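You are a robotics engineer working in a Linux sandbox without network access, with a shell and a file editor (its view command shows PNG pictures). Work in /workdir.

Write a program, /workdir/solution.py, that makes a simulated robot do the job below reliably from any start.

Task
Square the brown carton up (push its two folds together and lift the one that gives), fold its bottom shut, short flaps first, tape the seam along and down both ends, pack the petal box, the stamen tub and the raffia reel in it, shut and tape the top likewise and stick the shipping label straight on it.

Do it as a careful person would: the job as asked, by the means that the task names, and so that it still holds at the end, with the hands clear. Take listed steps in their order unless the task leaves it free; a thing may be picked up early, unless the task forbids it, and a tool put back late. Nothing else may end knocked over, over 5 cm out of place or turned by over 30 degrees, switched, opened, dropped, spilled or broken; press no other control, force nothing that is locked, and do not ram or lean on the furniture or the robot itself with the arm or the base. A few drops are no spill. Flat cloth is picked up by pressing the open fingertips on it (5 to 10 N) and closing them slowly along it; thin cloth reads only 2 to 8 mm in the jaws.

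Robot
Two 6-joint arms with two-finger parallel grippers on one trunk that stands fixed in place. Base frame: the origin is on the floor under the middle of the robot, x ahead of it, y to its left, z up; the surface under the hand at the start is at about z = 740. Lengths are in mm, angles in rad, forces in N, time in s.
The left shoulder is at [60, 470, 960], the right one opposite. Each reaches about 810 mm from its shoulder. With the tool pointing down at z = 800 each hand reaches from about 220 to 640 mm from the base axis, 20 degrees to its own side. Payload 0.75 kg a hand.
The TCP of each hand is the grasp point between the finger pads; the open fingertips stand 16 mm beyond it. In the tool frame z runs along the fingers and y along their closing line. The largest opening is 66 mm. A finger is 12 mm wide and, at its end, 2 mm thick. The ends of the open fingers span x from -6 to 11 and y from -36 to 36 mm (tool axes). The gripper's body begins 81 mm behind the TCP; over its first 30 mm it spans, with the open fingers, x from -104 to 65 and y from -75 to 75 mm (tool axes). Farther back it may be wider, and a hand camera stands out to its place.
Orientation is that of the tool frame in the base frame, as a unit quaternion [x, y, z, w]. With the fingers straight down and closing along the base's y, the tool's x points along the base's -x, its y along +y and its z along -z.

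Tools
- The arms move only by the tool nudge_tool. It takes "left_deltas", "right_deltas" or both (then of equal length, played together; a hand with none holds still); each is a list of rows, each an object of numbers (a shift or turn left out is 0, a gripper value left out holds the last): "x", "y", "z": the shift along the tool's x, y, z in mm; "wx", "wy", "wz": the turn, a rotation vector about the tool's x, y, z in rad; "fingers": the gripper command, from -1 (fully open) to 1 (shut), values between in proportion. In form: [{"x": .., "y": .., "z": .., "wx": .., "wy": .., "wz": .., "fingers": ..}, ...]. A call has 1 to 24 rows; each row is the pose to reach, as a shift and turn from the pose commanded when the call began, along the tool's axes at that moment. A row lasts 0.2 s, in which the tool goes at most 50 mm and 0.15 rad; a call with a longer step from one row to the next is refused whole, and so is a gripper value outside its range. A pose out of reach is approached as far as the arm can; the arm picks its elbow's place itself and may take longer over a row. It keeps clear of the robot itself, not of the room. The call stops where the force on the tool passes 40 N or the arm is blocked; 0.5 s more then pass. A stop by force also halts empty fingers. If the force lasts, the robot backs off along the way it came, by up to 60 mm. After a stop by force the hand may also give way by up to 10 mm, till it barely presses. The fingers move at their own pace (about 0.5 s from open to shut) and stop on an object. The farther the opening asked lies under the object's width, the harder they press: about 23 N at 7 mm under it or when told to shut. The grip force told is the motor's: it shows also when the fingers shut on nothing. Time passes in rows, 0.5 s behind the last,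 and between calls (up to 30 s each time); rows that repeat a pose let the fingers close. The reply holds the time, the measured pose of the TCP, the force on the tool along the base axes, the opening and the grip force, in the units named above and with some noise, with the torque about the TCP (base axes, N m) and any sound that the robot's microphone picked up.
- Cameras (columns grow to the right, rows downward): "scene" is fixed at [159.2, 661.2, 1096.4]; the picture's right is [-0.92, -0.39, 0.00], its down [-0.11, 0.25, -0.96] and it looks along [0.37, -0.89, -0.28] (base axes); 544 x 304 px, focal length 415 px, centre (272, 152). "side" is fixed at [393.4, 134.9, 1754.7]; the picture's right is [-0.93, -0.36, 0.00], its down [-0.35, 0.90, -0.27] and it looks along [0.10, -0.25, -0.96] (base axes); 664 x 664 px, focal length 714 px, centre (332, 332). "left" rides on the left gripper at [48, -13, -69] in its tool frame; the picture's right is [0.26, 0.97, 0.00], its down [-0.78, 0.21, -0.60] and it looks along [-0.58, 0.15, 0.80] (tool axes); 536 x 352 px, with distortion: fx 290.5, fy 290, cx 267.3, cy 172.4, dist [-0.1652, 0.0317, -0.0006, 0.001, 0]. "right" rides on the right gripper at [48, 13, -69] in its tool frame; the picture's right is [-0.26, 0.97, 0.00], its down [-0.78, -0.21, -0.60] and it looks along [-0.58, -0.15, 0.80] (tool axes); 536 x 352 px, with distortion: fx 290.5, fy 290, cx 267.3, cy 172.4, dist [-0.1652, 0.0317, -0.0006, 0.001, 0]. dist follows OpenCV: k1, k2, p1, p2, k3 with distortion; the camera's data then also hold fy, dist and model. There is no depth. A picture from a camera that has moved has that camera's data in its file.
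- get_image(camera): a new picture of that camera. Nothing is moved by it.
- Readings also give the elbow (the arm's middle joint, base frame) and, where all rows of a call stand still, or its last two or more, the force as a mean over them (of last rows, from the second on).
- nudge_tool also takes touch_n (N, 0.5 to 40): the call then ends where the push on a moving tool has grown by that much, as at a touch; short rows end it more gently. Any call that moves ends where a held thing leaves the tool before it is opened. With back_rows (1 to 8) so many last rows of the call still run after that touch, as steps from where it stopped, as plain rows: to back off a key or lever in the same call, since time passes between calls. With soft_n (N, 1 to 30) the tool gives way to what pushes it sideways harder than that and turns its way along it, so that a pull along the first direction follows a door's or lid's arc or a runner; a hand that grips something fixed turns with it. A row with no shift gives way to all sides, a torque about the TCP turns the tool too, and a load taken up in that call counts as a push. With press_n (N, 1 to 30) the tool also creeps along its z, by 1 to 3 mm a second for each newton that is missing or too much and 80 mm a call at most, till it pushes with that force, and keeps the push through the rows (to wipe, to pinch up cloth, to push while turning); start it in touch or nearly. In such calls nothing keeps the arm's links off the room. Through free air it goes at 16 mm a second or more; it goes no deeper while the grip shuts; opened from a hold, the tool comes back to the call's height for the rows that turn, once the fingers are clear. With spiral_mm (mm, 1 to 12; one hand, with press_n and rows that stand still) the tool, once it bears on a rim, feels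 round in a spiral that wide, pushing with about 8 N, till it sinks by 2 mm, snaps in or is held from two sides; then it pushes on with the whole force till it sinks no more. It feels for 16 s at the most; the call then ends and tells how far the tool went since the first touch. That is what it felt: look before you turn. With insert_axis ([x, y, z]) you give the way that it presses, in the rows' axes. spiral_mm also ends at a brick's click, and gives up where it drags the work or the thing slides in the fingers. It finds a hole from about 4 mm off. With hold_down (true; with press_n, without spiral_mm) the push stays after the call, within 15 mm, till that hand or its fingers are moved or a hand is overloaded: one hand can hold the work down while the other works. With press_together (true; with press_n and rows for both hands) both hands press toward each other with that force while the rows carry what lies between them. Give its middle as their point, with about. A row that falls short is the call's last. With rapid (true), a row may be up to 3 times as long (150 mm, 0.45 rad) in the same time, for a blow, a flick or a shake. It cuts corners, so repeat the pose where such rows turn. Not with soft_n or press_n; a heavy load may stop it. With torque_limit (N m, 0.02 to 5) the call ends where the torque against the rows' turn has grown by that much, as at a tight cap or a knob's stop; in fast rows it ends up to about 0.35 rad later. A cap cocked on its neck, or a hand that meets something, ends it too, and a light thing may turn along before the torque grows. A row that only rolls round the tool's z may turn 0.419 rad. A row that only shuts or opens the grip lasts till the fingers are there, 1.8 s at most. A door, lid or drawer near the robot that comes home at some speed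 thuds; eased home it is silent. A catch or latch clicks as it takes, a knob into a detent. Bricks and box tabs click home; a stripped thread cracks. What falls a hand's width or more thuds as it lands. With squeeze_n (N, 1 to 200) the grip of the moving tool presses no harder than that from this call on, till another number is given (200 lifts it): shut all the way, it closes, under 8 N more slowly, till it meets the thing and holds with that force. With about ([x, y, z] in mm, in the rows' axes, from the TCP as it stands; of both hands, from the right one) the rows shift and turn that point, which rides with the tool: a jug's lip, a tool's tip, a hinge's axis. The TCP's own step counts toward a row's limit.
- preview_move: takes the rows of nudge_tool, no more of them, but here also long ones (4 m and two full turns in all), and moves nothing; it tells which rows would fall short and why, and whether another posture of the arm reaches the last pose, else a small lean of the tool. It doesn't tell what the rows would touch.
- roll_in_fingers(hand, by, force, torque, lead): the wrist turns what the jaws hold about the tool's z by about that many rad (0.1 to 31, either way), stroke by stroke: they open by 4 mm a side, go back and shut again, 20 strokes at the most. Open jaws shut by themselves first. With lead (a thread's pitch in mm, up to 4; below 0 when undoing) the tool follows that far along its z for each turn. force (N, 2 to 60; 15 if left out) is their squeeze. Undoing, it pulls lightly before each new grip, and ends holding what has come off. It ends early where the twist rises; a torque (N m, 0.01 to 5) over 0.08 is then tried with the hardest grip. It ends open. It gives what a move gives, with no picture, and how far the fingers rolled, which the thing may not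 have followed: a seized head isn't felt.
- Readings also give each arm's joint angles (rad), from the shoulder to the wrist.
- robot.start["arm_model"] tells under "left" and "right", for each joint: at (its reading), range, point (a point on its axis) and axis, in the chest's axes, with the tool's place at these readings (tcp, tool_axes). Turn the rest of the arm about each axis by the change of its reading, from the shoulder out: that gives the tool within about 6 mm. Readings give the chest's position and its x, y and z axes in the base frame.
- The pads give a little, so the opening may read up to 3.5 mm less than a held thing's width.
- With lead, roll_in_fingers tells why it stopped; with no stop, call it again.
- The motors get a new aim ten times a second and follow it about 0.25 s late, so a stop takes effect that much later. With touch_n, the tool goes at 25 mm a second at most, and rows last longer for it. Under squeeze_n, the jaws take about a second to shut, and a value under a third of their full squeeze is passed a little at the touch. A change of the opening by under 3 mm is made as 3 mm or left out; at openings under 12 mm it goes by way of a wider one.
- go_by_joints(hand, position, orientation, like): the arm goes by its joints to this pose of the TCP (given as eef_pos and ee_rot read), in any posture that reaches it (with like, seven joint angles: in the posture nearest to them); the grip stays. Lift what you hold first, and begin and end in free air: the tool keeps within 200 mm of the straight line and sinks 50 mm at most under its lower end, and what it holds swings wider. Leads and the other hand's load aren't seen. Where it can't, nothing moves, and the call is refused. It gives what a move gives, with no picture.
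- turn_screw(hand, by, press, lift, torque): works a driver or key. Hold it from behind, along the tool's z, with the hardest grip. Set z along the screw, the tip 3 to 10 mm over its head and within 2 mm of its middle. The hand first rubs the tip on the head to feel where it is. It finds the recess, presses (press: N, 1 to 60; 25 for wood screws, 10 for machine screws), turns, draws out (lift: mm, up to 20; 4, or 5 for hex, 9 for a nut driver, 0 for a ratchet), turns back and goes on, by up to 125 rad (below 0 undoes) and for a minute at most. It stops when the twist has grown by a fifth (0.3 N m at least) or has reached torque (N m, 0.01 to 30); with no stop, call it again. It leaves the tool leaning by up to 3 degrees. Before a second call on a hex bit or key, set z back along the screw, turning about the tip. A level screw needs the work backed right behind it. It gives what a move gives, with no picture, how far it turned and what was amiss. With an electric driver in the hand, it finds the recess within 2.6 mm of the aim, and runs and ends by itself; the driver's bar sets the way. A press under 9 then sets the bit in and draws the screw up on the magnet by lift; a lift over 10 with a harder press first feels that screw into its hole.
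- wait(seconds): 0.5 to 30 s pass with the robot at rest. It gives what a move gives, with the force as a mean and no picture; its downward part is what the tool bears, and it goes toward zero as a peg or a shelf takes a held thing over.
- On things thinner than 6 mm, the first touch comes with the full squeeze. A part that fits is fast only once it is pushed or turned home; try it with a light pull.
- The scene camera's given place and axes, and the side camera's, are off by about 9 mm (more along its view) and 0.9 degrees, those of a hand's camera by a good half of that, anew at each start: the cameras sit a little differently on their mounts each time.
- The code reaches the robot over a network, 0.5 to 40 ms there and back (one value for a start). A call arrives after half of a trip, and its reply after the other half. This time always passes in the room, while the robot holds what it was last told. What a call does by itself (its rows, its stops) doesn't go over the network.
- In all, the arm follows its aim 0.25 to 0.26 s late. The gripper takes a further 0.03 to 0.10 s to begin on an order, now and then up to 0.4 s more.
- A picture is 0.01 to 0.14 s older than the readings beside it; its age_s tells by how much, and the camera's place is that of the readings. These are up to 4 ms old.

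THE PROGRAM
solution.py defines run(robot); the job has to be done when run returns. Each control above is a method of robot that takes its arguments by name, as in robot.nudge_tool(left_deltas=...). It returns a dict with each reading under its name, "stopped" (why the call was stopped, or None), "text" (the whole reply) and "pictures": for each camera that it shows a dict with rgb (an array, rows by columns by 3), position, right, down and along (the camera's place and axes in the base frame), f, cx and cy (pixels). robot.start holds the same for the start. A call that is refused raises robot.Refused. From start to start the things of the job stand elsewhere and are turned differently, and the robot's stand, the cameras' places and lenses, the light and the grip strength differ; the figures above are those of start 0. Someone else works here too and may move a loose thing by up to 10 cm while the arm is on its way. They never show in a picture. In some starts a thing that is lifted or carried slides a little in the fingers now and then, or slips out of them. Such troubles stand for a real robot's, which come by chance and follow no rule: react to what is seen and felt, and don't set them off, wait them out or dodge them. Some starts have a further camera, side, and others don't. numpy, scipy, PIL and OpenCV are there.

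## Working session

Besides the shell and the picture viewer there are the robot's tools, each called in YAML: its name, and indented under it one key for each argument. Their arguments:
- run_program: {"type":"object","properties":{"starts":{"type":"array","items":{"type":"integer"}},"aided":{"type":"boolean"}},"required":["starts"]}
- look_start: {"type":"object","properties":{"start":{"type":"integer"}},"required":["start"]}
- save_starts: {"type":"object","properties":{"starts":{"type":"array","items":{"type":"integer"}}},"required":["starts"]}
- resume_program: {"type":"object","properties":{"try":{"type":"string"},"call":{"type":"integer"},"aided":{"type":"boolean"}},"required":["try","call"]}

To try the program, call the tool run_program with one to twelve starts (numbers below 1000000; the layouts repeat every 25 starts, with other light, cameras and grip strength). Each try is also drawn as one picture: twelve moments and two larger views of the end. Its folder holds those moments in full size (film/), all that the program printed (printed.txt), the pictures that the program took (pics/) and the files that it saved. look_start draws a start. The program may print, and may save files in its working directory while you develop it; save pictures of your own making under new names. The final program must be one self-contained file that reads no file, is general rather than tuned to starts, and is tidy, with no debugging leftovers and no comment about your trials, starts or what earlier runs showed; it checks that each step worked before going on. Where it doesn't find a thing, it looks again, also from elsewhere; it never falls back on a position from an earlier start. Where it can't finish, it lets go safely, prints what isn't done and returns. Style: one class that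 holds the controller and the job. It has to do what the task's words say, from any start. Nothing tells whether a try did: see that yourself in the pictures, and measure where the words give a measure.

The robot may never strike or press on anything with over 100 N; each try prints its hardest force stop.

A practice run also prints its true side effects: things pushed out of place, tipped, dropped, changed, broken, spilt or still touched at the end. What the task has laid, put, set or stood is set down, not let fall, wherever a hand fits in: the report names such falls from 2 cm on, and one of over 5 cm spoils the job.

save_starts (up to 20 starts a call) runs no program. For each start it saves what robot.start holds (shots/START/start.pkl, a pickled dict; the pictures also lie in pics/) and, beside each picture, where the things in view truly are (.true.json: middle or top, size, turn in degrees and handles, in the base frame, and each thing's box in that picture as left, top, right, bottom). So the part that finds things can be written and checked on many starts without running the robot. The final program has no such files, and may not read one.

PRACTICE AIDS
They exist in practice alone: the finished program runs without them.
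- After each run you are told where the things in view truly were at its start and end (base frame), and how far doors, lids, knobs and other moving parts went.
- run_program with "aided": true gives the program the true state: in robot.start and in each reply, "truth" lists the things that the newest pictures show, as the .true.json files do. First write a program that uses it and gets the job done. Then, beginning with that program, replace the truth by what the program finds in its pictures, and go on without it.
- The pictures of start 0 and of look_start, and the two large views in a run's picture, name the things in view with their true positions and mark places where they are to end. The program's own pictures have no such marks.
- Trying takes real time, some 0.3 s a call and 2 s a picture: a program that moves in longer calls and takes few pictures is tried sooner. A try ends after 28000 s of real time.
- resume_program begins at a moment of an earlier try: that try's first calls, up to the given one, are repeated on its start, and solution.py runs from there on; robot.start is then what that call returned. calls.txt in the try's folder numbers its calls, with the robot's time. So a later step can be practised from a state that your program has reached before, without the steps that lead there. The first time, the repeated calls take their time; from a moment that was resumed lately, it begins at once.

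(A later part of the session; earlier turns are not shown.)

```bash
cd /workdir; cat dev/job/a_geom.py dev/job/b_core.py
```

```text
"""Squares a flat carton, shuts and tapes its bottom, packs it, shuts and tapes its top and labels it."""
import collections
import contextlib
import functools
import itertools
import re

import cv2
import numpy as np
from scipy.spatial.transform import Rotation

HANDS, OTHER = ('left', 'right'), {'left': 'right', 'right': 'left'}
OPEN, SHUT = -1.0, 1.0
FIRM, GENTLE = 200.0, 15.0
TABLE = 740.0


# ---------------------------------------------------------------- geometry (mm, degrees)

def vec(*values):
    return np.array(values, float)


def unit(v):
    return np.asarray(v, float) / np.linalg.norm(v)


def sin(degrees):
    return np.sin(np.radians(degrees))


def cos(degrees):
    return np.cos(np.radians(degrees))


def wrap(degrees, period=360.0):
    return (degrees + period / 2) % period - period / 2


def heading(v):
    return np.degrees(np.arctan2(v[1], v[0]))


def rx(a):
    c, s = cos(a), sin(a)
    return np.array([[1, 0, 0], [0, c, -s], [0, s, c]])


def ry(a):
    c, s = cos(a), sin(a)
    return np.array([[c, 0, s], [0, 1, 0], [-s, 0, c]])


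def rz(a):
    c, s = cos(a), sin(a)
    return np.array([[c, -s, 0], [s, c, 0], [0, 0, 1]])


def rotvec(R):
    return Rotation.from_matrix(R).as_rotvec()


def rotmat(w):
    return Rotation.from_rotvec(w).as_matrix()


def frame(z, x):
    """The frame with this z axis whose x axis is nearest to x."""
    z = unit(z)
    x = unit(np.asarray(x, float) - z * np.dot(x, z))
    return np.column_stack([x, np.cross(z, x), z])


UP = vec(0, 0, 1)
DOWN = frame(-UP, [-1, 0, 0])


def by_tip(place, R, side=0.0):
    """The pose that has the fingers' end, `side` mm along their closing line, at a place."""
    return place - R @ vec(0, side, 16), R


def tool(azimuth, tilt, roll=0.0):
    """Fingers leaning from straight down toward an azimuth, camera underneath, then rolled."""
    return rz(azimuth) @ ry(-tilt) @ DOWN @ rz(roll)


def jaws(opening):
    """The gripper command for an opening."""
    return 1 - opening / 33


# ---------------------------------------------------------------- the arms (joint angles in rad)

SHOULDER = {'left': vec(60, 470, 960), 'right': vec(60, -470, 960)}
MIRROR = {'left': -1.0, 'right': 1.0}
UPPER_ARM, FOREARM, HAND_LENGTH = vec(59.55, 0, 300), 300.0, 199.7
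REACH = 585.0
LOWEST = vec(-3.054, -1.815, 0.035, -3.054, -1.8326, -3.054)
HIGHEST = vec(3.054, 1.2217, 3.1067, 3.054, 2.199, 3.054)
FRICTION_BAND = vec(4, 16, 8, 2, 3, 1.5) * 1e-3
STIFFNESS = vec(165, 320, 350, 90, 170, 15) * 1e3
SAG_PER_TORQUE = vec(0, 3.6, 1.9, 15, 13, 0) * 1e-6
FLANGE = ry(90)
CAMERA_PLACE = {'left': vec(48, -13, -69), 'right': vec(48, 13, -69)}
CAMERA_AXES = {'left': frame([-0.5767, 0.1545, 0.8022], [0.2588, 0.9659, 0]),
               'right': frame([-0.5767, -0.1545, 0.8022], [-0.2588, 0.9659, 0])}


def chain(hand, q):
    """The TCP, the tool's axes, and a point and the direction of each joint's axis."""
    m, a = MIRROR[hand], np.degrees(q)
    waist = rz(m * a[0])
    upper = waist @ ry(a[1])
    fore = upper @ ry(a[2] - 90)
    rolled = fore @ rx(m * a[3])
    R = rolled @ ry(a[4]) @ rx(m * a[5]) @ FLANGE
    shoulder = SHOULDER[hand]
    elbow = shoulder + upper @ UPPER_ARM
    wrist = elbow + FOREARM * fore[:, 0]
    points = np.array([shoulder, shoulder, elbow, wrist, wrist, wrist])
    axes = np.array([m * UP, waist[:, 1], waist[:, 1], m * fore[:, 0], rolled[:, 1], m * R[:, 2]])
    return wrist + HAND_LENGTH * R[:, 2], R, points, axes


def forward(hand, q):
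    return chain(hand, q)[:2]


def inverse(hand, p, R, near):
    """The joint angles for a pose in the wrist posture nearest to `near`; None if the arm is too short."""
    m, d = MIRROR[hand], p - HAND_LENGTH * R[:, 2] - SHOULDER[hand]
    reach, upper = np.linalg.norm(d), np.linalg.norm(UPPER_ARM)
    if not 50 < reach < upper + FOREARM:
        return None
    waist, rise = np.arctan2(d[1], d[0]), np.arctan2(d[2], np.hypot(d[0], d[1]))
    at_shoulder = np.arccos((upper ** 2 + reach ** 2 - FOREARM ** 2) / (2 * upper * reach))
    at_wrist = np.arccos((FOREARM ** 2 + reach ** 2 - upper ** 2) / (2 * FOREARM * reach))
    shoulder = np.pi / 2 - rise - at_shoulder - np.arctan2(UPPER_ARM[0], UPPER_ARM[2])
    pitch = at_wrist - rise
    M = (rz(np.degrees(waist)) @ ry(np.degrees(pitch))).T @ R @ FLANGE.T
    postures = [vec(m * waist, shoulder, pitch + np.pi / 2 - shoulder, m * np.arctan2(s * M[1, 0], -s * M[2, 0]),
                    s * np.arccos(np.clip(M[0, 0], -1, 1)), m * np.arctan2(s * M[0, 1], s * M[0, 2])) for s in (1, -1)]
    return min(postures, key=lambda q: np.abs(q - near).sum())


def droop(hand, q, push):
    """How far the soft joints rest from their command under the arm's weight while the TCP exerts `push`."""
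    p, R, points, axes = chain(hand, q)
    shoulder, elbow, wrist = points[1:4]
    weights = [(7.8, (shoulder + elbow) / 2, 2), (7.4, (elbow + wrist) / 2, 3), (7.8, wrist + 90 * R[:, 2], 6)]
    own = sum((np.cross(at - points, -weight * UP) * axes).sum(1) * (np.arange(6) < joints)
              for weight, at, joints in weights)
    return own * SAG_PER_TORQUE - (np.cross(p - points, push) * axes).sum(1) / STIFFNESS


# ---------------------------------------------------------------- the things, as lists of convex solids

LENGTH, WIDTH, CARD = 240.0, 170.0, 3.7
FLAP, SLOT = 86.0, 3.3
HINGE = (50.7, 47.0)
SIDE, END = (WIDTH + CARD) / 2, (LENGTH + CARD) / 2
CUBE = np.array([[x, y, z] for x in (-.5, .5) for y in (-.5, .5) for z in (-.5, .5)])


def carton_plates(corner, flaps):
    """The carton's plates about its middle: long walls along x, the tube along z, `corner` degrees between the walls.

    `flaps` holds how far the flaps are folded in, at the +z end and then the -z end, for the sides -y, +x, +y, -x.
    """
    long, short = vec(LENGTH, 0, 0), WIDTH * vec(cos(corner), sin(corner), 0)
    plates = []
    for side, (edge, middle) in enumerate([(long, -short / 2), (short, long / 2), (-long, short / 2), (-short, -long / 2)]):
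        along = unit(edge)
        out, hinge = vec(along[1], -along[0], 0), HINGE[side % 2]
        middle = middle + out * CARD / 2
        plates.append(middle + CUBE @ np.array([edge, CARD * out, 2 * hinge * UP]))
        for end, angle in ((1, flaps[side]), (-1, flaps[4 + side])):
            way, normal = end * cos(angle) * UP - sin(angle) * out, end * sin(angle) * UP + cos(angle) * out
            plates.append(middle + end * hinge * UP + FLAP / 2 * way
                          + CUBE @ np.array([edge - 2 * SLOT * along, CARD * normal, FLAP * way]))
    return np.array(plates)


def lying_pose(x, y, yaw, corner):
    """The middle and axes of the tube lying on a long wall, given that wall's middle; +z is the carton's bottom."""
    axes = rz(yaw) @ np.array([[0, 0, -1], [-1, 0, 0], [0, 1, 0]])
    return vec(x, y, TABLE + CARD) + axes @ vec(cos(corner), sin(corner), 0) * WIDTH / 2, axes


def lying_solids(lying):
    middle, axes = lying_pose(*lying)
    return middle + carton_plates(lying[3], np.zeros(8)) @ axes.T


def drum(x, y, radius, low, high):
    return np.array([[x + radius * cos(a), y + radius * sin(a), z] for a in range(0, 360, 15) for z in (low, high)])


def block(low, high):
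    """A box with as many vertices as a drum."""
    return np.tile(np.add(low, high) / 2 + CUBE * np.subtract(high, low), (6, 1))


def placed(solids, x, y, yaw):
    return vec(x, y, TABLE) + np.asarray(solids) @ rz(yaw).T


# ---------------------------------------------------------------- pictures

FOCAL, CANVAS, BLOOM, CELL = 290.0, (620, 400), 0.6, 4.0
CENTRE, GRID = vec(*CANVAS) / 2, np.mgrid[:CANVAS[0]:4, :CANVAS[1]:4].T
FINGERS = ([(0, 108), (222, 102), (228, 140), (100, 400), (0, 400)], [(388, 158), (425, 152), (620, 255), (620, 400), (420, 400)])


def project(camera, points):
    place, axes = camera
    local = (points - place) @ axes
    return CENTRE + FOCAL * local[..., :2] / np.maximum(local[..., 2:], 15.0)


def unproject(camera, pixels, height):
    """Where the rays through these pixels meet a level plane."""
    place, axes = camera
    pixels = np.asarray(pixels, float)
    rays = np.concatenate([(pixels - CENTRE) / FOCAL, np.ones_like(pixels[..., :1])], -1) @ axes.T
    return place + rays * (height - place[2]) / np.minimum(rays[..., 2:], -1e-3)


def sample(image, pixels):
    grid = pixels.astype(np.float32).reshape(len(pixels), -1, 2)
    return cv2.remap(image, grid[..., 0], grid[..., 1], cv2.INTER_LINEAR).reshape(pixels.shape[:-1])


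def silhouette(camera, solids, shrink=4):
    cover = np.zeros((CANVAS[1] // shrink, CANVAS[0] // shrink), np.uint8)
    for pixels in np.round(project(camera, solids) * 16 / shrink).astype(np.int32):
        cv2.fillConvexPoly(cover, cv2.convexHull(pixels), 1, shift=4)
    return cover > 0


def outline(camera, solids, spacing=7.0):
    """Points on the solids' joint outline: two vertex numbers, the share between them, and the outward normal."""
    corners = project(camera, solids).astype(np.float32)
    cover, marks = np.zeros(CANVAS[::-1], np.uint8), []
    for k, pixels in enumerate(corners):
        hull = cv2.convexHull(pixels, returnPoints=False)[:, 0]
        cv2.fillConvexPoly(cover, np.round(pixels[hull] * 16).astype(np.int32), 1, shift=4)
        for i, j in zip(hull, np.roll(hull, -1)):
            step = pixels[j] - pixels[i]
            count = min(int(np.hypot(*step) / spacing + 0.6), 80)
            if count:
                normal = vec(step[1], -step[0]) / np.hypot(*step)
                marks += [(k * len(pixels) + i, k * len(pixels) + j, (n + 0.5) / count, *normal) for n in range(count)]
    marks = np.array(marks).reshape(-1, 5)
    if not len(marks):
        return marks
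    beyond = locate(camera, solids, marks) + 2.0 * marks[:, 3:]
    return marks[sample(cover.astype(np.float32), beyond[:, None])[:, 0] < 0.5]


def locate(camera, solids, marks):
    vertices, share = solids.reshape(-1, 3), marks[:, 2:3]
    return project(camera, (1 - share) * vertices[marks[:, 0].astype(int)] + share * vertices[marks[:, 1].astype(int)])


def find_edges(inside, clear, pixels, normals, reach):
    """How far along each normal the nearest step out of `inside` lies; nan where there is none in clear view."""
    steps = np.arange(-reach - 4, reach + 5)
    line = pixels[:, None] + steps[:, None] * normals[:, None]
    level, usable = sample(inside, line), sample(clear, line) > 0.99
    n = 2 * reach + 1
    before, after = level[:, 4:n + 4], level[:, 5:n + 5]
    found = ((before >= 0.5) & (after < 0.5) & (level[:, 2:n + 2] > 0.6) & (level[:, 7:n + 7] < 0.4)
             & usable[:, 2:n + 2] & usable[:, 5:n + 5] & usable[:, 8:n + 8])
    offsets = np.where(found, steps[4:n + 4] + (before - 0.5) / np.maximum(before - after, 1e-3) - BLOOM, np.inf)
    nearest = offsets[np.arange(len(pixels)), np.abs(offsets).argmin(1)]
    return np.where(np.isfinite(nearest), nearest, np.nan)


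# ---------------------------------------------------------------- the controller and the job

# Joint offsets, shoulder shift, camera shift and camera turn: how far each may be off.
ERROR_SPREAD = np.r_[vec(25, 10, 10, 60, 50, 50) * 1e-3, [10.0] * 3, [5.0] * 3, [0.009] * 3]
# Camera places and spins that show those errors best.
SURVEY = {'right': [(420, -210, 1060, 10), (210, -160, 1060, 20), (230, -210, 1100, -80), (500, -500, 1050, -110),
                    (270, -420, 1040, -100), (260, -480, 1020, 90), (350, -30, 1050, -170), (530, -160, 1060, 180)],
          'left': [(220, -20, 1030, -30), (350, -70, 1060, 170), (500, 180, 1030, -110), (220, 60, 1020, 20),
                   (210, 60, 1090, 50), (470, 30, 1050, 60), (540, 140, 1080, 150), (250, 190, 1270, 120)]}
PARK = {'left': vec(300, 330, 1110), 'right': vec(300, -540, 1110)}
USUAL = vec(0, 0, 1, 0, 1, 0)
SEAM, TURNED = -20.0, 65.0
PLATFORM = np.array([(0, 0, 0, 185, 600, 0, TABLE + 95)])
FOLD_REACH, CLEAR_HEIGHT = 670.0, 1030.0
LONG_FLAP, SHORT_FLAP = {'right': 4, 'left': 6}, {1: 5, -1: 7}
# In the frame of the lying tape gun: from the table under its roll, x toward the roller.
GUN_GRIP, ROLLER, ROLLER_RADIUS, GUN_WEIGHT = vec(-92, -27.3, 27), vec(98, -61, 31), 11.5, 4.5
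GUN = np.array([drum(0, 0, 53, 7, 54), block((-198, -37, 16), (-62, -17.5, 46)),
                block((-1, -59, 7), (1, 59, 54)) @ rz(29).T + (65, -17, 0), drum(*ROLLER[:2], ROLLER_RADIUS, 7, 54)])
HANDLE_END = vec(-146, -27.3, 31)
# How a fallen gun may rest, by its roll about the handle: its pitch, and what its grey plate leaves to be seen.
GUN_RESTS = {0: (0, GUN), 180: (0, np.array([np.maximum(GUN[0], (-53, 8, 0)), np.minimum(GUN[1], (-88, 0, 54))])), -90: (-21, GUN), 90: (-7, GUN)}
# Upright prisms round the gun and the label feeder: place, turn, half length, half width, rounding and height.
FIXTURES = {'tape gun': [(0, 0, 0, 0, 0, 53, 58), (-130, -27, 0, 68, 10, 0, 46), (78, -20, 20, 18, 52, 0, 54)],
            'label': [(14, 0, 0, 72, 60, 0, 76)]}
GUN_IN_HAND = frame([-cos(55), 0, -sin(55)], [-sin(55), 0, cos(55)])
# A thing's colour and solids, the upright prism round it (half length, half width, rounding, height) and the grip's height.
Form = collections.namedtuple('Form', 'colour solids prism grip')
THINGS = {'raffia reel': Form('card', np.array([drum(0, 0, 24, 0, 3), drum(0, 0, 19, 3, 48), drum(0, 0, 24, 48, 51)]), (0, 0, 24, 51), 39),
          'stamen tub': Form('white', np.array([drum(0, 0, 26.5, 0, 58)]), (0, 0, 26.5, 58), 41),
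          'petal box': Form('pink', np.array([block((-60, -26, 0), (60, 26, 40))]), (60, 26, 0, 40), 28),
          'label': Form('white', np.array([block((-57, -38, 74.5), (57, 38, 75.5))]), (57, 38, 0, 75), None),
          'tape gun': Form('warm', GUN, (0, 0, 53, 54), None)}
TOPPLED = {name: Form(colour, (solids - height / 2 * UP) @ ry(90).T + radius * UP, (height / 2, radius, 0, 2 * radius), radius + 3)
           for name, (colour, solids, (_, _, radius, height), grip) in THINGS.items() if radius and grip}
GOODS = ('raffia reel', 'stamen tub', 'petal box')
# Where each of the goods goes: along the seam, across it, and the right hand's azimuth and tilts.
SLOTS = {'raffia reel': (75, 33, 48, (33,)), 'stamen tub': (74, -33, -42, (34,)), 'petal box': (-22, 0, 0, (8, 16, 0))}
LABEL_PLACE = vec(-15, 42, CARD / 2)
LEFT_TILTS = (15, 30, 0, 45, -20)
SCANS = {'left': [(-60, 170), (-60, 370), (80, 370), (80, 190)], 'right': [(0, -330), (0, -480), (110, -400)]}
HAND_BALLS = np.array([(x, side * y, z, radius) for side in (-1, 1) for x, y, z, radius in (
    (2, 35, 10, 7), (0, 38, -10, 9), (-2, 43, -35, 14), (-4, 48, -60, 19), (-2, 56, -92, 24), (-2, 20, -92, 24), (47, 13, -80, 25))]
    + [(-45, 0, -103, 26), (-82, 0, -103, 28), (0, 0, -130, 34), (0, 0, -170, 34), (0, 0, -205, 34)], float)
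BOX_VIEWS = {'left': [vec(-150, 190, 360), vec(10, 320, 270)], 'right': [vec(-140, -130, 370), vec(30, -300, 280)]}


class CartonPacker:
    """Holds the arms' controller, the vision and the steps of the job."""

    def __init__(self, robot):
        self.robot = robot
< truncated lines 333-572 >
..., *hands):
        """After a mishap: sets down what the hands hold and takes them away."""
        for hand in hands:
            self.push[hand] = np.zeros(3)
            self.anchor(hand)
            with contextlib.suppress(RuntimeError):
                if hand == 'right' and self.holds(hand) and not self.holds(hand, 35):
                    self.move(right=(self.aim[hand][0] + 40 * UP,))
                    self.return_gun()
                elif self.holds(hand, 1):
                    self.lower(hand, self.aim[hand][0][2] - TABLE, 8)
            with contextlib.suppress(RuntimeError):
                self.back_off(hand, 75, jaws(min(self.opening(hand) + 30, 66)), max(CLEAR_HEIGHT - self.aim[hand][0][2], 20))
        for hand in hands:
            with contextlib.suppress(RuntimeError):
                self.park(hand)

    def recover(self, why, *hands):
        print(f'Trying again because {why}.')
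        log('MISHAP', why, [f.name for f in traceback.extract_tb(why.__traceback__)[1:]])
        self.probe()
        self.let_go(*hands)

    def persist(self, step, look=None, tries=5):
        """Runs a step; after a mishap the hands let go, there is a new look, and it is begun again."""
        for _ in range(tries - 1):
            try:
                return step()
            except RuntimeError as why:
                self.recover(why, *HANDS)
                if look:
                    look()
        return step()

    # ------------------------------------------------------------ seeing

    def view(self, hand):
        """A picture of a hand's camera, freed of distortion, as brightness and two colour ratios."""
        picture = self.call('get_image', camera=hand)['pictures'][hand]
        lens = np.array([[picture['f'], 0, picture['cx']], [0, picture['fy'], picture['cy']], [0, 0, 1]])
        ideal = np.array([[FOCAL, 0, CENTRE[0]], [0, FOCAL, CENTRE[1]], [0, 0, 1]])
        grid = cv2.initUndistortRectifyMap(lens, np.asarray(picture['dist']), None, ideal, CANVAS, cv2.CV_32FC1)
        rgb = cv2.remap(cv2.GaussianBlur(picture['rgb'].astype(np.float32), (0, 0), 0.7), *grid, cv2.INTER_LINEAR)
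        free = np.ones(CANVAS[::-1], np.float32)
        for wedge in FINGERS:
            cv2.fillPoly(free, [np.array(wedge, np.int32)], 0)
        free = free[:, ::int(-MIRROR[hand])] * (cv2.remap(np.ones(picture['rgb'].shape[:2], np.float32), *grid, cv2.INTER_LINEAR) > 0.99)
        light, logs = rgb.mean(2), np.log(rgb + 4)
        q = self.read_joints(hand)
        p, R = forward(hand, q)
        axes = np.column_stack([picture['right'], picture['down'], picture['along']])
        return dict(hand=hand, joints=q, mount=((picture['position'] - p) @ R, R.T @ axes), light=light,
                    tone=logs[..., ::2] - logs[..., 1:2], free=free)

    def camera(self, view, error=None):
        """The true place and axes of the camera that took a view."""
        error = self.error[view['hand']] if error is None else error
        p, R = forward(view['hand'], view['joints'] + error[:6])
        return p + error[6:9] + R @ (view['mount'][0] + error[9:12]), R @ view['mount'][1] @ rotmat(error[12:15])

    def aim_camera(self, hand, place, target, spin):
        """The tool pose that has the camera at a place with the target in the gap between the fingers."""
        R = frame(target - place, [-sin(spin), cos(spin), 0]) @ rx(-10) @ CAMERA_AXES[hand].T
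        return place - R @ CAMERA_PLACE[hand], R

    def look_from(self, hand, place, target):
        """Takes a view from a place, with the hand spun as little as its reach allows."""
        for nearer, spin in itertools.product(range(0, 300, 30), sorted(range(-90, 91, 15), key=abs)):
            at = place + nearer * unit(SHOULDER[hand] - place)
            pose = self.aim_camera(hand, at, target, heading(place - SHOULDER[hand]) + spin)
            if self.ease(hand, [pose], USUAL) > 0.1:
                break
        self.set_grip(hand, OPEN)
        self.travel(hand, *pose)
        self.call('wait', seconds=0.5)
        return self.view(hand)

    def learn_table_tone(self, views):
        """Takes the table's colour as the reference for a camera, which cancels its colour cast."""
        hand, tones = views[0]['hand'], []
        for view in views:
            x, y, _ = np.moveaxis(unproject(self.camera(view), GRID, TABLE), -1, 0)
            tone, light = view['tone'][::4, ::4], view['light'][::4, ::4]
            tones.append(tone[(view['free'][::4, ::4] > 0) & (light > 45) & (light < 140) & (x > 380) & (x < 680)
                              & (y > -650) & (y < 400) & (np.abs(tone - (-0.07, 0)).max(2) < 0.18)])
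        self.table_tone[hand] = np.median(np.concatenate(tones), 0)

    def shows(self, view, colour):
        """Per pixel, from 0 to 1, how much it has the colour of a thing."""
        red, blue = np.moveaxis(view['tone'] - self.table_tone[view['hand']], -1, 0)
        card = np.clip(np.minimum((red - blue) / 0.66, -blue / 0.3), 0, 1)
        if colour == 'table':
            return (np.hypot(red, blue) < 0.08).astype(np.float32)
        warm = {'card': card, 'warm': (red - blue) / 0.8, 'vivid': red - blue - 0.35, 'red': (red + blue) / 0.6,
                'red or amber': np.maximum((red + blue) / 0.6, (-blue - 0.7) / 0.35)}
        if colour in warm:
            return np.clip(warm[colour], 0, 1).astype(np.float32)
        table = (np.hypot(red, blue) < 0.05) & (view['light'] > 35) & (view['light'] < 160) & (view['free'] > 0)
        bright = view['light'] / (np.median(view['light'][table]) if table.any() else 90) - 1.2
        pale, pink = np.clip(np.minimum(bright, 2 - 2.5 * card), 0, 1), np.clip(np.minimum(red + blue - 0.07, red - 0.07) / 0.12, 0, 1)
        return (np.maximum(pink, 0.75 * pale) if colour == 'pink' else pale * (1 - pink)).astype(np.float32)

    def clear(self, view, colour):
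        """The pixels that are free of the fingers and light enough to tell a colour by."""
        return view['free'] * (view['light'] > (30 if colour in ('white', 'pink', 'table') else 8))

    def on_floor(self, camera, pixels):
        """Which pixels look past the table's near edge at the floor, which has the colour of card."""
        return unproject(camera, pixels, TABLE)[..., 0] < self.edge

    def fit(self, views, colour, scene, guess, spread, reaches):
        """Fits the outline of a model to the views; `scene(x)` gives its solids and the cameras.

        Returns the parameters, and how many outline points lie on an edge and how many don't.
        """
        guess, spread, size = np.asarray(guess, float), np.asarray(spread, float), len(guess)
        maps, x = [(self.shows(view, colour), self.clear(view, colour)) for view in views], np.zeros(size)
        for reach in reaches:
            solids, cameras = scene(guess + x * spread)
            sights, misses, in_view = [], [], 0
            for camera, (inside, clear) in zip(cameras, maps):
                marks = outline(camera, solids)
                if len(marks):
                    pixels = locate(camera, solids, marks)
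                    offsets = find_edges(inside, clear, pixels, marks[:, 3:], reach)
                    beyond = pixels + 4 * marks[:, 3:]
                    in_view += np.sum((sample(clear, beyond[:, None])[:, 0] > 0.99) & (np.isfinite(offsets) | ~self.on_floor(camera, beyond)))
                    marks = marks[np.isfinite(offsets)]
                    misses += list(offsets[np.isfinite(offsets)])
                sights.append(marks)

            def across(at):
                solids, cameras = scene(guess + at * spread)
                return np.concatenate([(locate(camera, solids, marks) * marks[:, 3:]).sum(1) for camera, marks in zip(cameras, sights)])

            here, misses, change = across(x), np.array(misses), np.zeros(size)
            slope = np.column_stack([(across(x + 0.01 * e) - here) / 0.01 for e in np.eye(size)])
            for scale in (0.6, 0.4, 0.3, 0.2, 0.2):
                weight = 0.5 / (1 + ((misses - slope @ change) / max(scale * reach, 0.8)) ** 2) ** 2 / max(reach / 6, 1)
                normal = slope.T * weight @ slope + np.eye(size)
                change = np.linalg.solve(normal, slope.T * weight @ misses - x)
            x = x + change
        hits = int(np.sum(np.abs(misses - slope @ change) < 2.5))
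        return guess + x * spread, hits, max(in_view - hits, 0)

    def cover(self, views, colour):
        """A function that tells how well solids cover a colour in the views."""
        cameras = [self.camera(view) for view in views]
        evidence = [((2 * self.shows(view, colour) - 1) * self.clear(view, colour))[::4, ::4] for view in views]
        for seen, camera in zip(evidence, cameras):
            seen[self.on_floor(camera, GRID) & (seen > 0)] = 0
        return lambda solids: sum(seen[silhouette(camera, solids)].sum() for seen, camera in zip(evidence, cameras))

    def match(self, views, colour, model, guesses, spread):
        """Slides and turns a model till it covers the colour best, then fits its outline."""
        cameras, covered = [self.camera(view) for view in views], self.cover(views, colour)

        def cover(x):
            return covered(model(x))

        def climb(x):
            for strides in np.multiply.outer((1.5, 0.7, 0.3), np.diag(spread)[:3]):
                for _ in range(8):
                    x, before = max([x, *(x + strides), *(x - strides)], key=cover), x
                    if x is before:
                        break
            return x

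        guesses = np.array(guesses, float, ndmin=2)
        fits = [self.fit(views, colour, lambda at: (model(at), cameras), x, spread, (25, 18, 12, 8, 5, 4))
                for x in (max(map(climb, guesses), key=cover), max(guesses, key=cover))]
        x, hits, misses = max(fits, key=lambda fit: fit[1] - fit[2] / 2)
        log('  seen', colour, x, hits, misses)
        return x, hits, misses

    def measure(self, views, colour, model, guesses, spread, least=0.6):
        """The parameters of a model that matches the views; None if its outline has under `least` hits for a miss."""
        x, hits, misses = self.match(views, colour, model, guesses, spread)
        return x if hits > least * misses and hits > 15 else None

    def unmoved(self, hands, colour, model, last, spread):
        """A last look from where the hands are; tells whether a thing is still where it was measured."""
        at = self.measure([self.view(hand) for hand in hands], colour, model, last, spread)
        log(' last look', colour, None if at is None else at - last)
        return at is not None and np.linalg.norm((at - last)[:2]) < 14 and abs(at[2] - last[2]) < 5

    def plan_view(self, views, colour, height):
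        """The views laid onto a level plane: a grid of places, and the colour's share there (nan where unseen)."""
        grid = np.stack([*np.meshgrid(np.arange(150, 800, CELL), np.arange(-800, 600, CELL), indexing='ij')], -1)
        points = np.concatenate([grid, np.full_like(grid[..., :1], height)], -1)
        total, count = 0, 0
        for view in views:
            pixels = project(self.camera(view), points)
            seen = sample(self.clear(view, colour), pixels) > 0.99
            total, count = total + seen * sample(self.shows(view, colour), pixels), count + seen
        return grid, np.where(count > 0, total / np.maximum(count, 1), np.nan)

    def spot(self, views, colour, solids, height, yaws, where):
        """The place and turn, among those `where` allows, at which a shape has its colour with none round it, and how well."""
        grid, share = self.plan_view(views, colour, TABLE + height)
        evidence, best = np.nan_to_num(2 * share - 1).astype(np.float32), (-np.inf,)
        reach = int(np.hypot(solids[..., 0], solids[..., 1]).max() / CELL) + 8
        for yaw in yaws:
            inside = np.zeros((2 * reach + 1,) * 2, np.uint8)
            for corners in np.round(16 * ((solids @ rz(yaw).T)[..., 1::-1] / CELL + reach)).astype(np.int32):
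                cv2.fillConvexPoly(inside, cv2.convexHull(corners), 1, shift=4)
            ring = cv2.dilate(inside, cv2.getStructuringElement(cv2.MORPH_ELLIPSE, (11, 11))) - inside
            score = cv2.filter2D(evidence, -1, (inside / inside.sum() - ring / ring.sum()).astype(np.float32) / 2, borderType=cv2.BORDER_CONSTANT)
            score[~where(*np.moveaxis(grid, -1, 0))] = -np.inf
            if score.max() > best[0]:
                best = score.max(), np.r_[grid.reshape(-1, 2)[score.argmax()], yaw]
        return best[::-1]

    def spot_flat_carton(self, views):
        half = vec(HINGE[0] + FLAP, (LENGTH + WIDTH) / 2, 0)
        (x, y, yaw), _ = self.spot(views, 'card', block(-half, half)[None], 10, range(-45, 46, 5), lambda x, y: x > 330)
        return vec(x, y, yaw) + rz(yaw)[:, 1] * WIDTH / 2

    def calibrate(self):
        """Finds the flat carton and, from many views of it, each arm's joint offsets and camera mount."""
        self.park('left')
        views = []
        for place in (vec(250, -150, 1200), vec(250, -350, 1200)):
            self.travel('right', *self.aim_camera('right', place, vec(480, place[1], TABLE), 0))
            views.append(self.view('right'))
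        self.learn_table_tone(views)
        rough = self.spot_flat_carton(views)
        middle, _ = lying_pose(*rough, 2)
        for hand, stations in SURVEY.items():
            for *place, spin in stations:
                pose = self.aim_camera(hand, vec(*place), middle, spin)
                if self.ease(hand, [pose], USUAL) > 0.05:
                    self.travel(hand, *pose)
                    self.call('wait', seconds=0.5)
                    views.append(self.view(hand))
            self.park(hand)
            self.learn_table_tone([view for view in views if view['hand'] == hand])
        self.learn_errors(views, rough)
        self.find_edge(views)

    def find_edge(self, views):
        """Finds the table's near edge, which runs along y."""
        grid, share = self.plan_view(views, 'table', TABLE)
        table = np.nan_to_num(share[:75, 75:275]).mean(1)
        self.edge = grid[4 + np.convolve(table, [1, 1, 1, 1, -1, -1, -1, -1], 'valid').argmax(), 0, 0]
        log('edge', self.edge)

    def learn_errors(self, views, rough):
        def scene(x):
            errors = dict(zip(HANDS, (x[:15], x[15:30])))
            return lying_solids((*x[30:], 2)), [self.camera(view, errors[view['hand']]) for view in views]

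        x, hits, misses = self.fit(views, 'card', scene, np.r_[np.zeros(30), rough], np.r_[ERROR_SPREAD, ERROR_SPREAD, 50, 50, 10],
                                   (50, 50, 35, 25, 16, 10, 6, 4, 3, 3))
        self.error = dict(zip(HANDS, (x[:15], x[15:30])))
        self.anchor(*HANDS)
        self.lying = np.r_[x[30:], 2.0]
        log('calibrated', self.lying, hits, misses)
        if hits < misses:
            raise RuntimeError('the flat carton is not to be found')
```

```bash
cd /workdir; cat tmp/ideal.py; cat dev/wrap.py dev/final.py dev/b.sh dev/all.py
```

```text
"""kinematic dry run of the whole job with ideal sight: reach and room per step"""
exec(open('/workdir/dev/off.py').read())
import time
L=pickle.load(open('/workdir/tmp/layouts.pkl','rb')); EDGE={0:346,1:254,5:298,16:250,2:258,3:346,4:250}
START=pickle.load(open('/workdir/shots/9/start.pkl','rb'))
log=lambda *a:None
class Bot:
    class Refused(Exception): pass
    start={k:v for k,v in START.items() if k!='pictures'}
class Ideal(CartonPacker):
    def __init__(s,k,seed=0,edge=None):
        CartonPacker.__init__(s,Bot); s.rng=np.random.default_rng(seed); s.noise=1.0*(seed>0); s.rec=[]; s.anchor=lambda *a:None; s.reading.update(text='heard: rip snap',stopped=None)
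        T=L[k]; xc,yc=T['brown carton']['centre'][:2]; s.lying=vec(xc,yc,wrap(T['brown carton']['yaw']+90),2); s.edge=edge or EDGE.get(k,350 if xc>495 else 300 if xc>450 else 250)
        s.true={n:vec(*T[n]['centre'][:2],wrap(T[n]['yaw'],180)) for n in GOODS}; s.true['label']=vec(*T['shipping label']['centre'][:2],T['shipping label']['yaw']+90)
        g=GUNS[k]; s.true['tape gun']=vec(*g)
        for h in HANDS: s.error[h]=s.noise*ERROR_SPREAD*s.rng.normal(size=15)*0.7
    def call(s,name,**kw): return s.reading
    def pose(s,h): return s.aim[h] if h in s.aim else CartonPacker.pose(s,h)
    def calibrate(s): s.park(*HANDS)
    def view(s,h): return None
    def sight(s,name,views,radius):
        if name in s.true: s.things[name]=s.true.pop(name)
        return True
    def spot_flat_carton(s,v): return s.lying[:3]
    def measure(s,views,colour,model,guesses,spread,least=0):
        g=np.array(guesses,float,ndmin=2)[0].copy()
        if model is lying_solids: g[3]=s.corner; g[:3]+=s.noise*s.rng.normal(size=3)*(3,3,1)
        elif colour=='card': g[:3]+=s.noise*s.rng.uniform(-1,1,3)*(7,7,2.5)
        return g
    corner=2
    def gprobe(s): pass
    def drag_carton(s,place): CartonPacker.drag_carton(s,place); s.lying[:2]=place
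    def break_open(s,rise): s.corner=68; return True
    def opening(s,h): return 66 if s.grip[h]<0 else 22
    held=None
    def holds(s,h,t=15): return s.grip[h]==SHUT and (s.held or {}).get(h,0)>t
    def set_grip(s,h,g,q=200):
        CartonPacker.set_grip(s,h,g,q); f=sys._getframe(1).f_code.co_name; s.held=s.held or {}
        s.held[h]=0 if g!=SHUT else 48 if f=='pick' else 22 if f=='take_gun' else 2.5
    def detour(s,h,g):
        r=CartonPacker.detour(s,h,g)
        if len(r)>1:
            f=sys._getframe(3); names=[]
            while f and len(names)<3: names.append(f.f_code.co_name); f=f.f_back
            s.det.append(f"{'<'.join(names[:2])}:{(s.joints[h][1]+g[1])/2-r[0][1]:.2f}")
        return r
    det=[]
    def persist(s,step,*a,**k): return step()
    def tape_ran(s): return True
    def let_go(s,*h): raise
    def lower(s,hand,most,stride=4): p,R=s.aim[hand]; s.move(**{hand:(p-most/2*UP,R)}); return True
    def note(s,h,q):
        f=sys._getframe(2)
        while f.f_code.co_name in('move','both','settle','travel','rows','set_grip','back_off','look_from','park','<listcomp>','roll_to'): f=f.f_back
        s.rec.append((f.f_code.co_name,h,q))
    def travel(s,h,*a,**k): CartonPacker.travel(s,h,*a,**k); s.note(h,s.joints[h])
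    def rows(s,*a):
        rows=CartonPacker.rows(s,*a)
        for r in rows:
            for h,st in r.items():
                if st['grip']!=SHUT and s.held: s.held[h]=0
            for h,st in r.items(): s.note(h,st['joints'])
        return rows
    def report(s,limit=0.065):
        worst={}
        for f,h,q in s.rec:
            r=q-s.error[h][:6]; m={'elbow':q[2]-0.35,'limit':min((r-LOWEST).min(),(HIGHEST-r).min()),'wrist':abs(q[4])}
            for kind,v in m.items():
                if v<limit: worst[f,h[0],kind]=min(v,worst.get((f,h[0],kind),9))
        s.rec=[]; return worst
GUNS={}
for k in range(25):
    ts=[t for n in (k,k+25) for f in glob.glob(f'/workdir/shots/{n}/pics/*.true.json') for t in (lambda j:j if isinstance(j,list) else j.get('things',[]))(__import__('json').load(open(f))) if t['name']=='red tape gun']
    xc,yc=L[k]['brown carton']['centre'][:2]
    GUNS[k]=(*(vec(*ts[0]['centre'][:2])+rz(ts[0]['yaw'])[:2,:2]@(44,14.7)),ts[0]['yaw']) if ts else (xc+110,yc-400,0)
GUNS.update({0:(672,-559,-13),1:(626,-611,0),7:(514,-539,-7)})
def play(k,seed=0,edge=None,first=0,last=99):
    d=Ideal(k,seed,edge); o=[]
    for n,step in enumerate(f for _,fs in d.steps() for f in fs):
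        if n>last: break
        try: step()
        except RuntimeError as e:
            o.append(f'{n}:FAIL '+'>'.join(f.name for f in traceback.extract_tb(e.__traceback__)[1:] if f.name not in('move','rows','stations'))+' '+str(e)[-17:]); break
        finally: o+=[f'{n}:{f}.{h}.{kind}={v:.2f}' for (f,h,kind),v in d.report().items()]
    return d,o
if __name__=='__main__':
    for k in (map(int,sys.argv[2:]) if sys.argv[2:] else range(25)):
        d,o=play(k,int(sys.argv[1])); print(k,I(d.work),I(GUNS[k]),*o,'DET',*sorted(set(d.det))); d.det.clear()


# ======================================================== dev wrapper (not in the final program)
import pickle, builtins, traceback, os, time
np.set_printoptions(precision=1, suppress=True, linewidth=170)
def log(*a):
    with open('out.txt','a') as f: builtins.print(*a,file=f)
def I(v): return ','.join(str(int(round(x))) for x in np.ravel(v))
class Dev(CartonPacker):
    verbose=False
    def __init__(s,robot):
        s.n=0; s.truth={}; s.has=list(robot.start['pictures']); s.note(robot.start); CartonPacker.__init__(s,robot)
    def note(s,r):
        for t in r.get('truth',[]): s.truth[t['name']]=t; t['n']=s.n
    def save(s):
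        d={k:v for k,v in s.__dict__.items() if k not in('robot','reading')}; d['reading']={k:v for k,v in s.reading.items() if k!='pictures'}
        d['forms']={k:v is THINGS[k] for k,v in s.forms.items()}
        pickle.dump(d,open(f'state{s.n}.pkl','wb'))
    def call(s,name,**kw):
        r=CartonPacker.call(s,name,**kw); s.n+=1; s.note(r)
        extra=[l for l in r['text'].split('\n') if l and not l.startswith(('left_','right_','chest','time_s','stops so far','taken')) and 'allow a turn' not in l]
        if extra: log('  TEXT',s.n,[l[:150] for l in extra])
        return r
    def show(s,hands=HANDS,more=''):
        o=f'[{s.n}]'
        for h in hands:
            p,R=s.pose(h); o+=f" {h[0]} p={I(p)} e={I(p-s.aim[h][0])} F={I(s.force(h))}"+(f" w={s.opening(h):.1f}" if s.reading[h+'_gripper_force']>1 and s.opening(h)>0.5 else '')
        log(o,more)
    def move(s,left=None,right=None,**kw):
        try: CartonPacker.move(s,left,right,**kw)
        except RuntimeError: s.show(); raise
        s.save()
        if s.verbose: s.show([h for h,w in zip(HANDS,(left,right)) if w is not None])
    def travel(s,*a,**k):
        CartonPacker.travel(s,*a,**k); s.save()
    def view(s,hand):
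        v=CartonPacker.view(s,hand); v['n']=s.n; s.save()
        pickle.dump(dict(reading=s.reading,error=s.error,tone=s.table_tone,truth=s.truth),open(f'view{s.n}.pkl','wb'))
        return v
    def look(s,cam,name=None):
        pic=s.call('get_image',camera=cam)['pictures'][cam]; s.save()
        if name: cv2.imwrite(f'{name}.png',pic['rgb'][:,:,::-1])
    def angles(s):
        T={k[13:]:t for k,t in s.truth.items() if k.startswith('brown carton') and t.get('n',0)>=s.n-2}
        g=lambda n:(f"{T[n]['now']:.0f}" if n in T else '?')
        w=[T[k]['now'] if k!='back wall' else 180-T[k]['now'] for k in('left wall','right wall','back wall') if k in T]
        t=T.get('')
        return ' '.join(['w',I(w[:1]),'B',*[g(k+' bottom flap') for k in ('front','back','left','right')],'T',*[g(k+' top flap') for k in ('front','back','left','right')],f"({I(t['centre'])} {t['yaw']:.0f} {t['tilt']})" if t else ''])
def resume(robot,run,n):
    import glob
    d=Dev.__new__(Dev); d.__dict__.update(pickle.load(open(glob.glob(f'/workdir/runs/{run}*/state{n}.pkl')[0],'rb'))); d.robot=robot
    d.forms={k:THINGS[k] if getattr(d,'forms',{}).get(k,True) else TOPPLED[k] for k in THINGS}; d.handled=getattr(d,'handled',set()); d.ripped=False
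    return d
def run(robot):
    try: main(robot)
    except Exception as e: log('TRACE',repr(e),*[f'\n   {f.name}: {f.line[:110]}' for f in traceback.extract_tb(e.__traceback__)[1:] if f.name not in('move','rows','stations','call','travel')][-4:])
def _probe(s,name=None,cam='side'):
    s.look(cam if cam in s.has else 'scene',name or f'p{s.n}'); s.show(HANDS,s.angles())
Dev.probe=_probe; Dev.has=('scene','side')
def true_gun(s):
    t=s.truth['red tape gun']; return vec(*(vec(*t['centre'][:2])+rz(t['yaw'])[:2,:2]@(44,14.7)-s.offset),t['yaw'])
def _gun(s):
    t=s.truth['red tape gun']; p,R=s.pose('right'); o=np.r_[s.offset,0]
    h=(vec(*t['handles'][0])-o-p)@R@GUN_IN_HAND; v=(vec(*t['centre'])-t['handles'][0])@R@GUN_IN_HAND
    tw=heading(v)-np.degrees(np.arctan2(18,94)); pv=np.degrees(np.arctan2(-v[2],v[0])); rol=h+ry(pv)@rz(tw)@vec(236,-31,0)
    w=(p+R@GUN_IN_HAND@rol-vec(*s.box[:2],s.rim))@rz(s.box[2])
    return f"t={s.reading['time_s']:.0f} gun h={I(h-vec(-46,-5.4,2))} tw={tw:.0f} pv={pv:.0f} roller={I(w)}"+('' if t.get('n',0)>=s.n-1 else ' STALE')
def _gprobe(s,cam='side'):
    s.look(cam if cam in s.has else 'scene',f'p{s.n}'); s.show(HANDS,_gun(s)+' '+s.angles().split('T')[1])
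Dev.gprobe=_gprobe; Dev.offset=vec(-2.2,-2.8)

def brief(s):
    """truth of what is in the newest pictures, against what the program believes"""
    o=s.angles()
    for n in list(GOODS)+['shipping label','red tape gun']:
        t=s.truth.get(n)
        if t and t.get('n',0)>=s.n-2: o+=f" | {n.split()[-1]} {I(t['centre'])} {t['yaw']:.0f}"+(f" tilt {t['tilt']}" if t['tilt'] else '')
    return o
def whole(d,first=0,last=99,quiet=True):
    if quiet: Dev.probe=Dev.gprobe=lambda s,*a,**k:None
    for k,step in enumerate(f for _,fs in d.steps() for f in fs):
        if first<=k<=last:
            try: step()
            finally:
                n=d.n; d.save(); d.look('side' if 'side' in d.has else 'scene',f'p{n}'); log(f"== {k} {(step.args[0] if hasattr(step,'args') else step).__name__} [{n}] t={d.reading['time_s']:.0f}",brief(d))
"""builds the final program: the job without logs and probes"""
import glob,re,sys
src=''.join(open(f).read() for f in sorted(glob.glob('/workdir/dev/job/[a-y]_*.py')))
src=src.replace("\n    def probe(self):\n        pass\n","")
src=re.sub(r"^ *(log\(.*\)|self\.g?probe\(\))\n","",src,flags=re.M)
src=src.rstrip('\n')+'\n\n\ndef run(robot):\n    CartonPacker(robot).do_job()\n'
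assert not re.search(r'\blog\(|probe|traceback',src.replace('np.log(','')),re.findall(r'.*(?:\blog\(|probe|traceback).*',src)
compile(src,'solution.py','exec')
open(sys.argv[1] if sys.argv[1:] else '/workdir/solution.py','w').write(src)
#!/bin/bash
cd /workdir; cat dev/job/[a-y]_*.py dev/wrap.py "$@" > solution.py
def main(robot):
    whole(Dev(robot),quiet=False)
```

```bash
cd /workdir; awk '/^class CartonPacker/{f=1} /def let_go/{f=0} f' dev/job/b_core.py
```

```text
class CartonPacker:
    """Holds the arms' controller, the vision and the steps of the job."""

    def __init__(self, robot):
        self.robot = robot
        self.reading = dict(robot.start)
        self.error = {hand: np.zeros(15) for hand in HANDS}
        self.slack = {hand: np.zeros(6) for hand in HANDS}
        self.push = {hand: np.zeros(3) for hand in HANDS}
        self.grip = {hand: OPEN for hand in HANDS}
        self.table_tone = {hand: vec(-0.07, 0.0) for hand in HANDS}
        self.joints, self.aim, self.command, self.pinch, self.things = {}, {}, {}, {}, {}
        self.loose, self.forms, self.handled, self.edge = list(GOODS), dict(THINGS), set(), 0.0
        self.lying, self.box, self.rim = np.zeros(4), None, TABLE + FLAP + 2 * HINGE[0]
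        self.gun_home, self.gun_at_home, self.ripped = None, True, False
        self.anchor(*HANDS)

    # ------------------------------------------------------------ moving

    def call(self, name, **arguments):
        """Calls a control of the robot; a stop sets both arms' commands to where they are."""
        try:
            reply = getattr(self.robot, name)(**arguments)
        except self.robot.Refused as why:
            raise RuntimeError(f'the robot refused a move ({why})') from why
        self.reading.update(reply)
        if reply['stopped']:
            self.command = {hand: forward(hand, self.read_joints(hand)) for hand in HANDS}
        self.ripped |= bool(re.search(r'^heard.*rip', reply['text'], re.MULTILINE))
        return reply

    def read_joints(self, hand):
        return np.delete(np.asarray(self.reading[hand + '_joint angles'], float), 2)

    def place_of(self, hand, q):
        p, R = forward(hand, q)
        return p + self.error[hand][6:9], R

    def pose(self, hand):
        """Where the tool truly is."""
        return self.place_of(hand, self.read_joints(hand) + self.error[hand][:6])

    def lag(self, hand):
        """How far a hand stays above its aim."""
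        return self.pose(hand)[0][2] - self.aim[hand][0][2]

    def force(self, hand):
        return np.asarray(self.reading[hand + '_wrist_force'], float)

    def opening(self, hand):
        return self.reading[hand + '_gripper_width']

    def holds(self, hand, thinnest=15.0):
        return self.grip[hand] == SHUT and self.opening(hand) > thinnest

    def tape_ran(self):
        """Whether tape has been heard to leave its roll since this was last asked."""
        ripped, self.ripped = self.ripped, False
        return ripped

    def solve(self, hand, p, R, near=None, margin=0.01):
        """The true joint angles for a pose; None if it is out of reach."""
        q = inverse(hand, p - self.error[hand][6:9], R, self.joints[hand] if near is None else near)
        if q is not None:
            read = q - self.error[hand][:6]
            if (read > LOWEST + margin).all() and (read < HIGHEST - margin).all():
                return q
        return None

    def ease(self, hand, poses, near):
        """How far (rad) a way through poses keeps from the joints' limits, a straight wrist and the robot's own body."""
        least, q = np.inf, near
        for (p0, R0, *_), (p1, R1, *_) in zip(poses, poses[1:] or poses):
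            for share in np.linspace(0, 1, 6):
                p, R = p0 + share * (p1 - p0), R0 @ rotmat(share * rotvec(R0.T @ R1))
                before, q = q, self.solve(hand, p, R, q)
                if q is None or (least < np.inf and np.abs(q - before).max() > 1.5):
                    return -1.0
                wrist = p - HAND_LENGTH * R[:, 2]
                least = min(least, (q - LOWEST).min(), (HIGHEST - q).min(), abs(q[4]), q[2] - 0.35,
                            max(wrist[0] - 50, abs(wrist[1]) - 100) / 150)
        return least

    def easiest(self, hand, ways, enough=0.4):
        """The first of several ways that the arm follows with ease, else the best, and the posture to begin it in."""
        best = (0.0, None, None)
        for way in ways:
            for near in (USUAL, USUAL * vec(1, 1, 1, 1, -1, 1) + vec(0, 0, 0, 1, 0, -1), USUAL * vec(1, 1, 1, 1, -1, 1) - vec(0, 0, 0, 1, 0, -1)):
                ease = min(self.ease(hand, way, near), enough)
                if ease > best[0]:
                    best = ease, way, self.solve(hand, *way[0][:2], near)
                if ease == enough:
                    return best[1:]
        if best[1] is None:
            raise RuntimeError(f'a place is out of the {hand} arm\'s reach')
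        return best[1:]

    def order(self, hand, q, slack):
        """The joint command under which the arm comes to rest at the true angles q."""
        asked = q - self.error[hand][:6] + FRICTION_BAND * slack - droop(hand, q, self.push[hand])
        return np.clip(asked, LOWEST + 0.003, HIGHEST - 0.003)

    def anchor(self, *hands):
        """Takes the measured pose of a hand in free air as its aim, which clears any drift."""
        for hand in hands:
            self.joints[hand] = self.read_joints(hand) + self.error[hand][:6]
            self.aim[hand] = self.pose(hand)
            self.command[hand] = forward(hand, self.order(hand, self.joints[hand], self.slack[hand]))

    def detour(self, hand, goal):
        """Joint stations to a goal; the arm rears on its way if the hand would pass close over something."""
        start, prisms = self.joints[hand], self.prisms()

        def room(q):
            p, R = self.place_of(hand, q)
            load = [(*(p + 15 * R[:, 2]), 35)] * self.holds(hand)
            return self.room(np.vstack([self.arm_balls(hand, p, R), *load]), prisms)

        enough = min(30, room(start) - 3, room(goal) - 3)
        for rear in (0, 0.15, 0.3, 0.45):
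            middle = (start + goal) / 2 - vec(0, rear, 0, 0, 0, 0)
            if min(map(room, np.r_[np.linspace(start, middle, 7), np.linspace(middle, goal, 7)])) >= enough:
                break
        return [middle, goal] if rear else [goal]

    def travel(self, hand, p, R, near=USUAL):
        """Goes through free air by the joints."""
        goal = self.solve(hand, p, R, near)
        if goal is None:
            raise RuntimeError(f'a place is out of the {hand} arm\'s reach')
        for q in self.detour(hand, goal):
            slack = np.clip((q - self.joints[hand]) / 0.004, -1, 1)
            asked = self.order(hand, q, slack)
            place, axes = forward(hand, asked)
            reply = self.call('go_by_joints', hand=hand, position=place.tolist(), like=np.insert(asked, 2, 0).tolist(),
                              orientation=Rotation.from_matrix(axes).as_quat().tolist())
            self.joints[hand], self.aim[hand], self.command[hand], self.slack[hand] = q, self.place_of(hand, q), (place, axes), slack
            self.check_stop(reply, hand)

    def within_reach(self, hand, p, R):
        """A pose in free air, drawn toward the shoulder as far as it takes to keep the elbow bent."""
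        out = p - HAND_LENGTH * R[:, 2] - SHOULDER[hand]
        excess = np.hypot(*out[:2]) - np.sqrt(max(REACH ** 2 - out[2] ** 2, 0))
        return p - max(excess, 0) * unit(out * (1, 1, 0)), R

    def hover(self, hand, p, R, height):
        """Travels to a height over a pose."""
        self.travel(hand, *self.within_reach(hand, vec(*p[:2], height), R))

    def park(self, *hands):
        for hand in hands:
            self.travel(hand, PARK[hand], DOWN)

    def stations(self, hand, state, goal, count):
        """The states of one arm, row by row, on its way to a waypoint: place, axes and grip."""
        (p0, R0), (p, R, grip) = state['aim'], goal
        for k in range(1, count + 1):
            aim = p0 + (p - p0) * k / count, R0 @ rotmat(rotvec(R0.T @ R) * k / count)
            q = self.solve(hand, *aim, state['joints'])
            if q is None:
                raise RuntimeError(f'a place is out of the {hand} arm\'s reach')
            slack = np.clip(state['slack'] + (q - state['joints']) / 0.004, -1, 1)
            state = dict(aim=aim, joints=q, slack=slack, grip=grip, command=forward(hand, self.order(hand, q, slack)))
            yield state

    def rows(self, ways, step, turn):
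        """Cuts the hands' waypoints, which they pass together, into rows that hold both arms' states."""
        rows = [{hand: {key: getattr(self, key)[hand] for key in ('aim', 'joints', 'slack', 'grip', 'command')} for hand in HANDS}]
        for index in range(max(map(len, ways.values()))):
            goals, count = {}, 1.0
            for hand, way in ways.items():
                state = rows[-1][hand]
                goal, kept = way[index] if index < len(way) else (), (*state['aim'], state['grip'])
                goals[hand] = p, R, _ = [old if new is None else new for new, old in zip((*goal, None, None, None), kept)]
                count = max(count, np.linalg.norm(p - kept[0]) / step, np.degrees(np.linalg.norm(rotvec(kept[1].T @ R))) / turn)
            stations = [self.stations(hand, rows[-1][hand], goals[hand], int(np.ceil(count - 1e-9))) for hand in ways]
            rows += [{**rows[0], **dict(zip(ways, states))} for states in zip(*stations)]
        return rows[1:]

    def paced(self, rows):
        """Splits the rows that are longer than the robot accepts."""
        last = dict(self.command)
        for row in rows:
            jumps = {hand: (row[hand]['command'][0] - p, rotvec(R.T @ row[hand]['command'][1])) for hand, (p, R) in last.items()}
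            parts = 1 + int(max(max(np.linalg.norm(d) / 49, np.linalg.norm(w) / 0.148) for d, w in jumps.values()))
            for _ in range(parts):
                last = {hand: (p + jumps[hand][0] / parts, R @ rotmat(jumps[hand][1] / parts)) for hand, (p, R) in last.items()}
                yield {hand: {**row[hand], 'command': last[hand]} for hand in HANDS}

    def nudge(self, hands, rows, **options):
        def delta(hand, state):
            (p0, R0), (p, R) = self.command[hand], state['command']
            return dict(zip(('x', 'y', 'z', 'wx', 'wy', 'wz', 'fingers'), map(float, (*(p - p0) @ R0, *rotvec(R0.T @ R), state['grip']))))

        return self.call('nudge_tool', **{hand + '_deltas': [delta(hand, row[hand]) for row in rows] for hand in hands}, **options)

    def move(self, left=None, right=None, step=35.0, turn=7.0, **options):
        """Moves one or both hands through waypoints; a thing that parts from fingers that aren't shut is no reason to stop."""
        ways = {hand: way if isinstance(way, list) else [way] for hand, way in zip(HANDS, (left, right)) if way is not None}
        hands, rows = set(ways), self.rows(ways, step, turn)
        while rows := list(self.paced(rows)):
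            reply = self.nudge(hands, rows[:24], **options)
            parted = re.search(r'row (\d+) \((\w+) hand\): the held thing left', reply['text'])
            if parted and rows[int(parted[1]) - 1][parted[2]]['grip'] != SHUT:
                hands = set(HANDS)
                del rows[:int(parted[1]) - 1]
                continue
            for hand in hands:
                for key, value in rows[:24][-1][hand].items():
                    getattr(self, key)[hand] = value
            self.check_stop(reply, *hands)
            del rows[:24]

    def check_stop(self, reply, *hands):
        if reply['stopped'] or 'out of reach' in reply['text']:
            for hand in hands:
                self.slack[hand], self.push[hand] = np.zeros(6), np.zeros(3)
            self.anchor(*hands)
            raise RuntimeError('an arm was stopped on its way')

    def both(self, way, **options):
        self.move(**{hand: [poses[hand] for poses in way] for hand in HANDS}, **options)

    def set_grip(self, hand, grip, squeeze=FIRM):
        if grip != self.grip[hand]:
            self.move(**{hand: [(None, None, grip)] * 3}, squeeze_n=squeeze)

    def settle(self, within, **goals):
        """Moves through free air and makes up for what the soft joints fall short by."""
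        self.move(**goals, step=10)
        for _ in range(4):
            self.anchor(*goals)
            if all(np.linalg.norm(self.aim[hand][0] - goal[0]) < within for hand, goal in goals.items()):
                return
            self.move(**goals, step=10)

    def back_off(self, hand, distance, grip=None, rise=0.0):
        """Lets go and draws the hand back along its fingers, then up."""
        self.push[hand] = np.zeros(3)
        p, R = self.aim[hand]
        p = p - distance * R[:, 2]
        self.move(**{hand: [(None, None, grip)] * (0 if grip is None else 3) + [(p, R), self.within_reach(hand, p + rise * UP, R)]}, step=20)
        self.anchor(hand)
```

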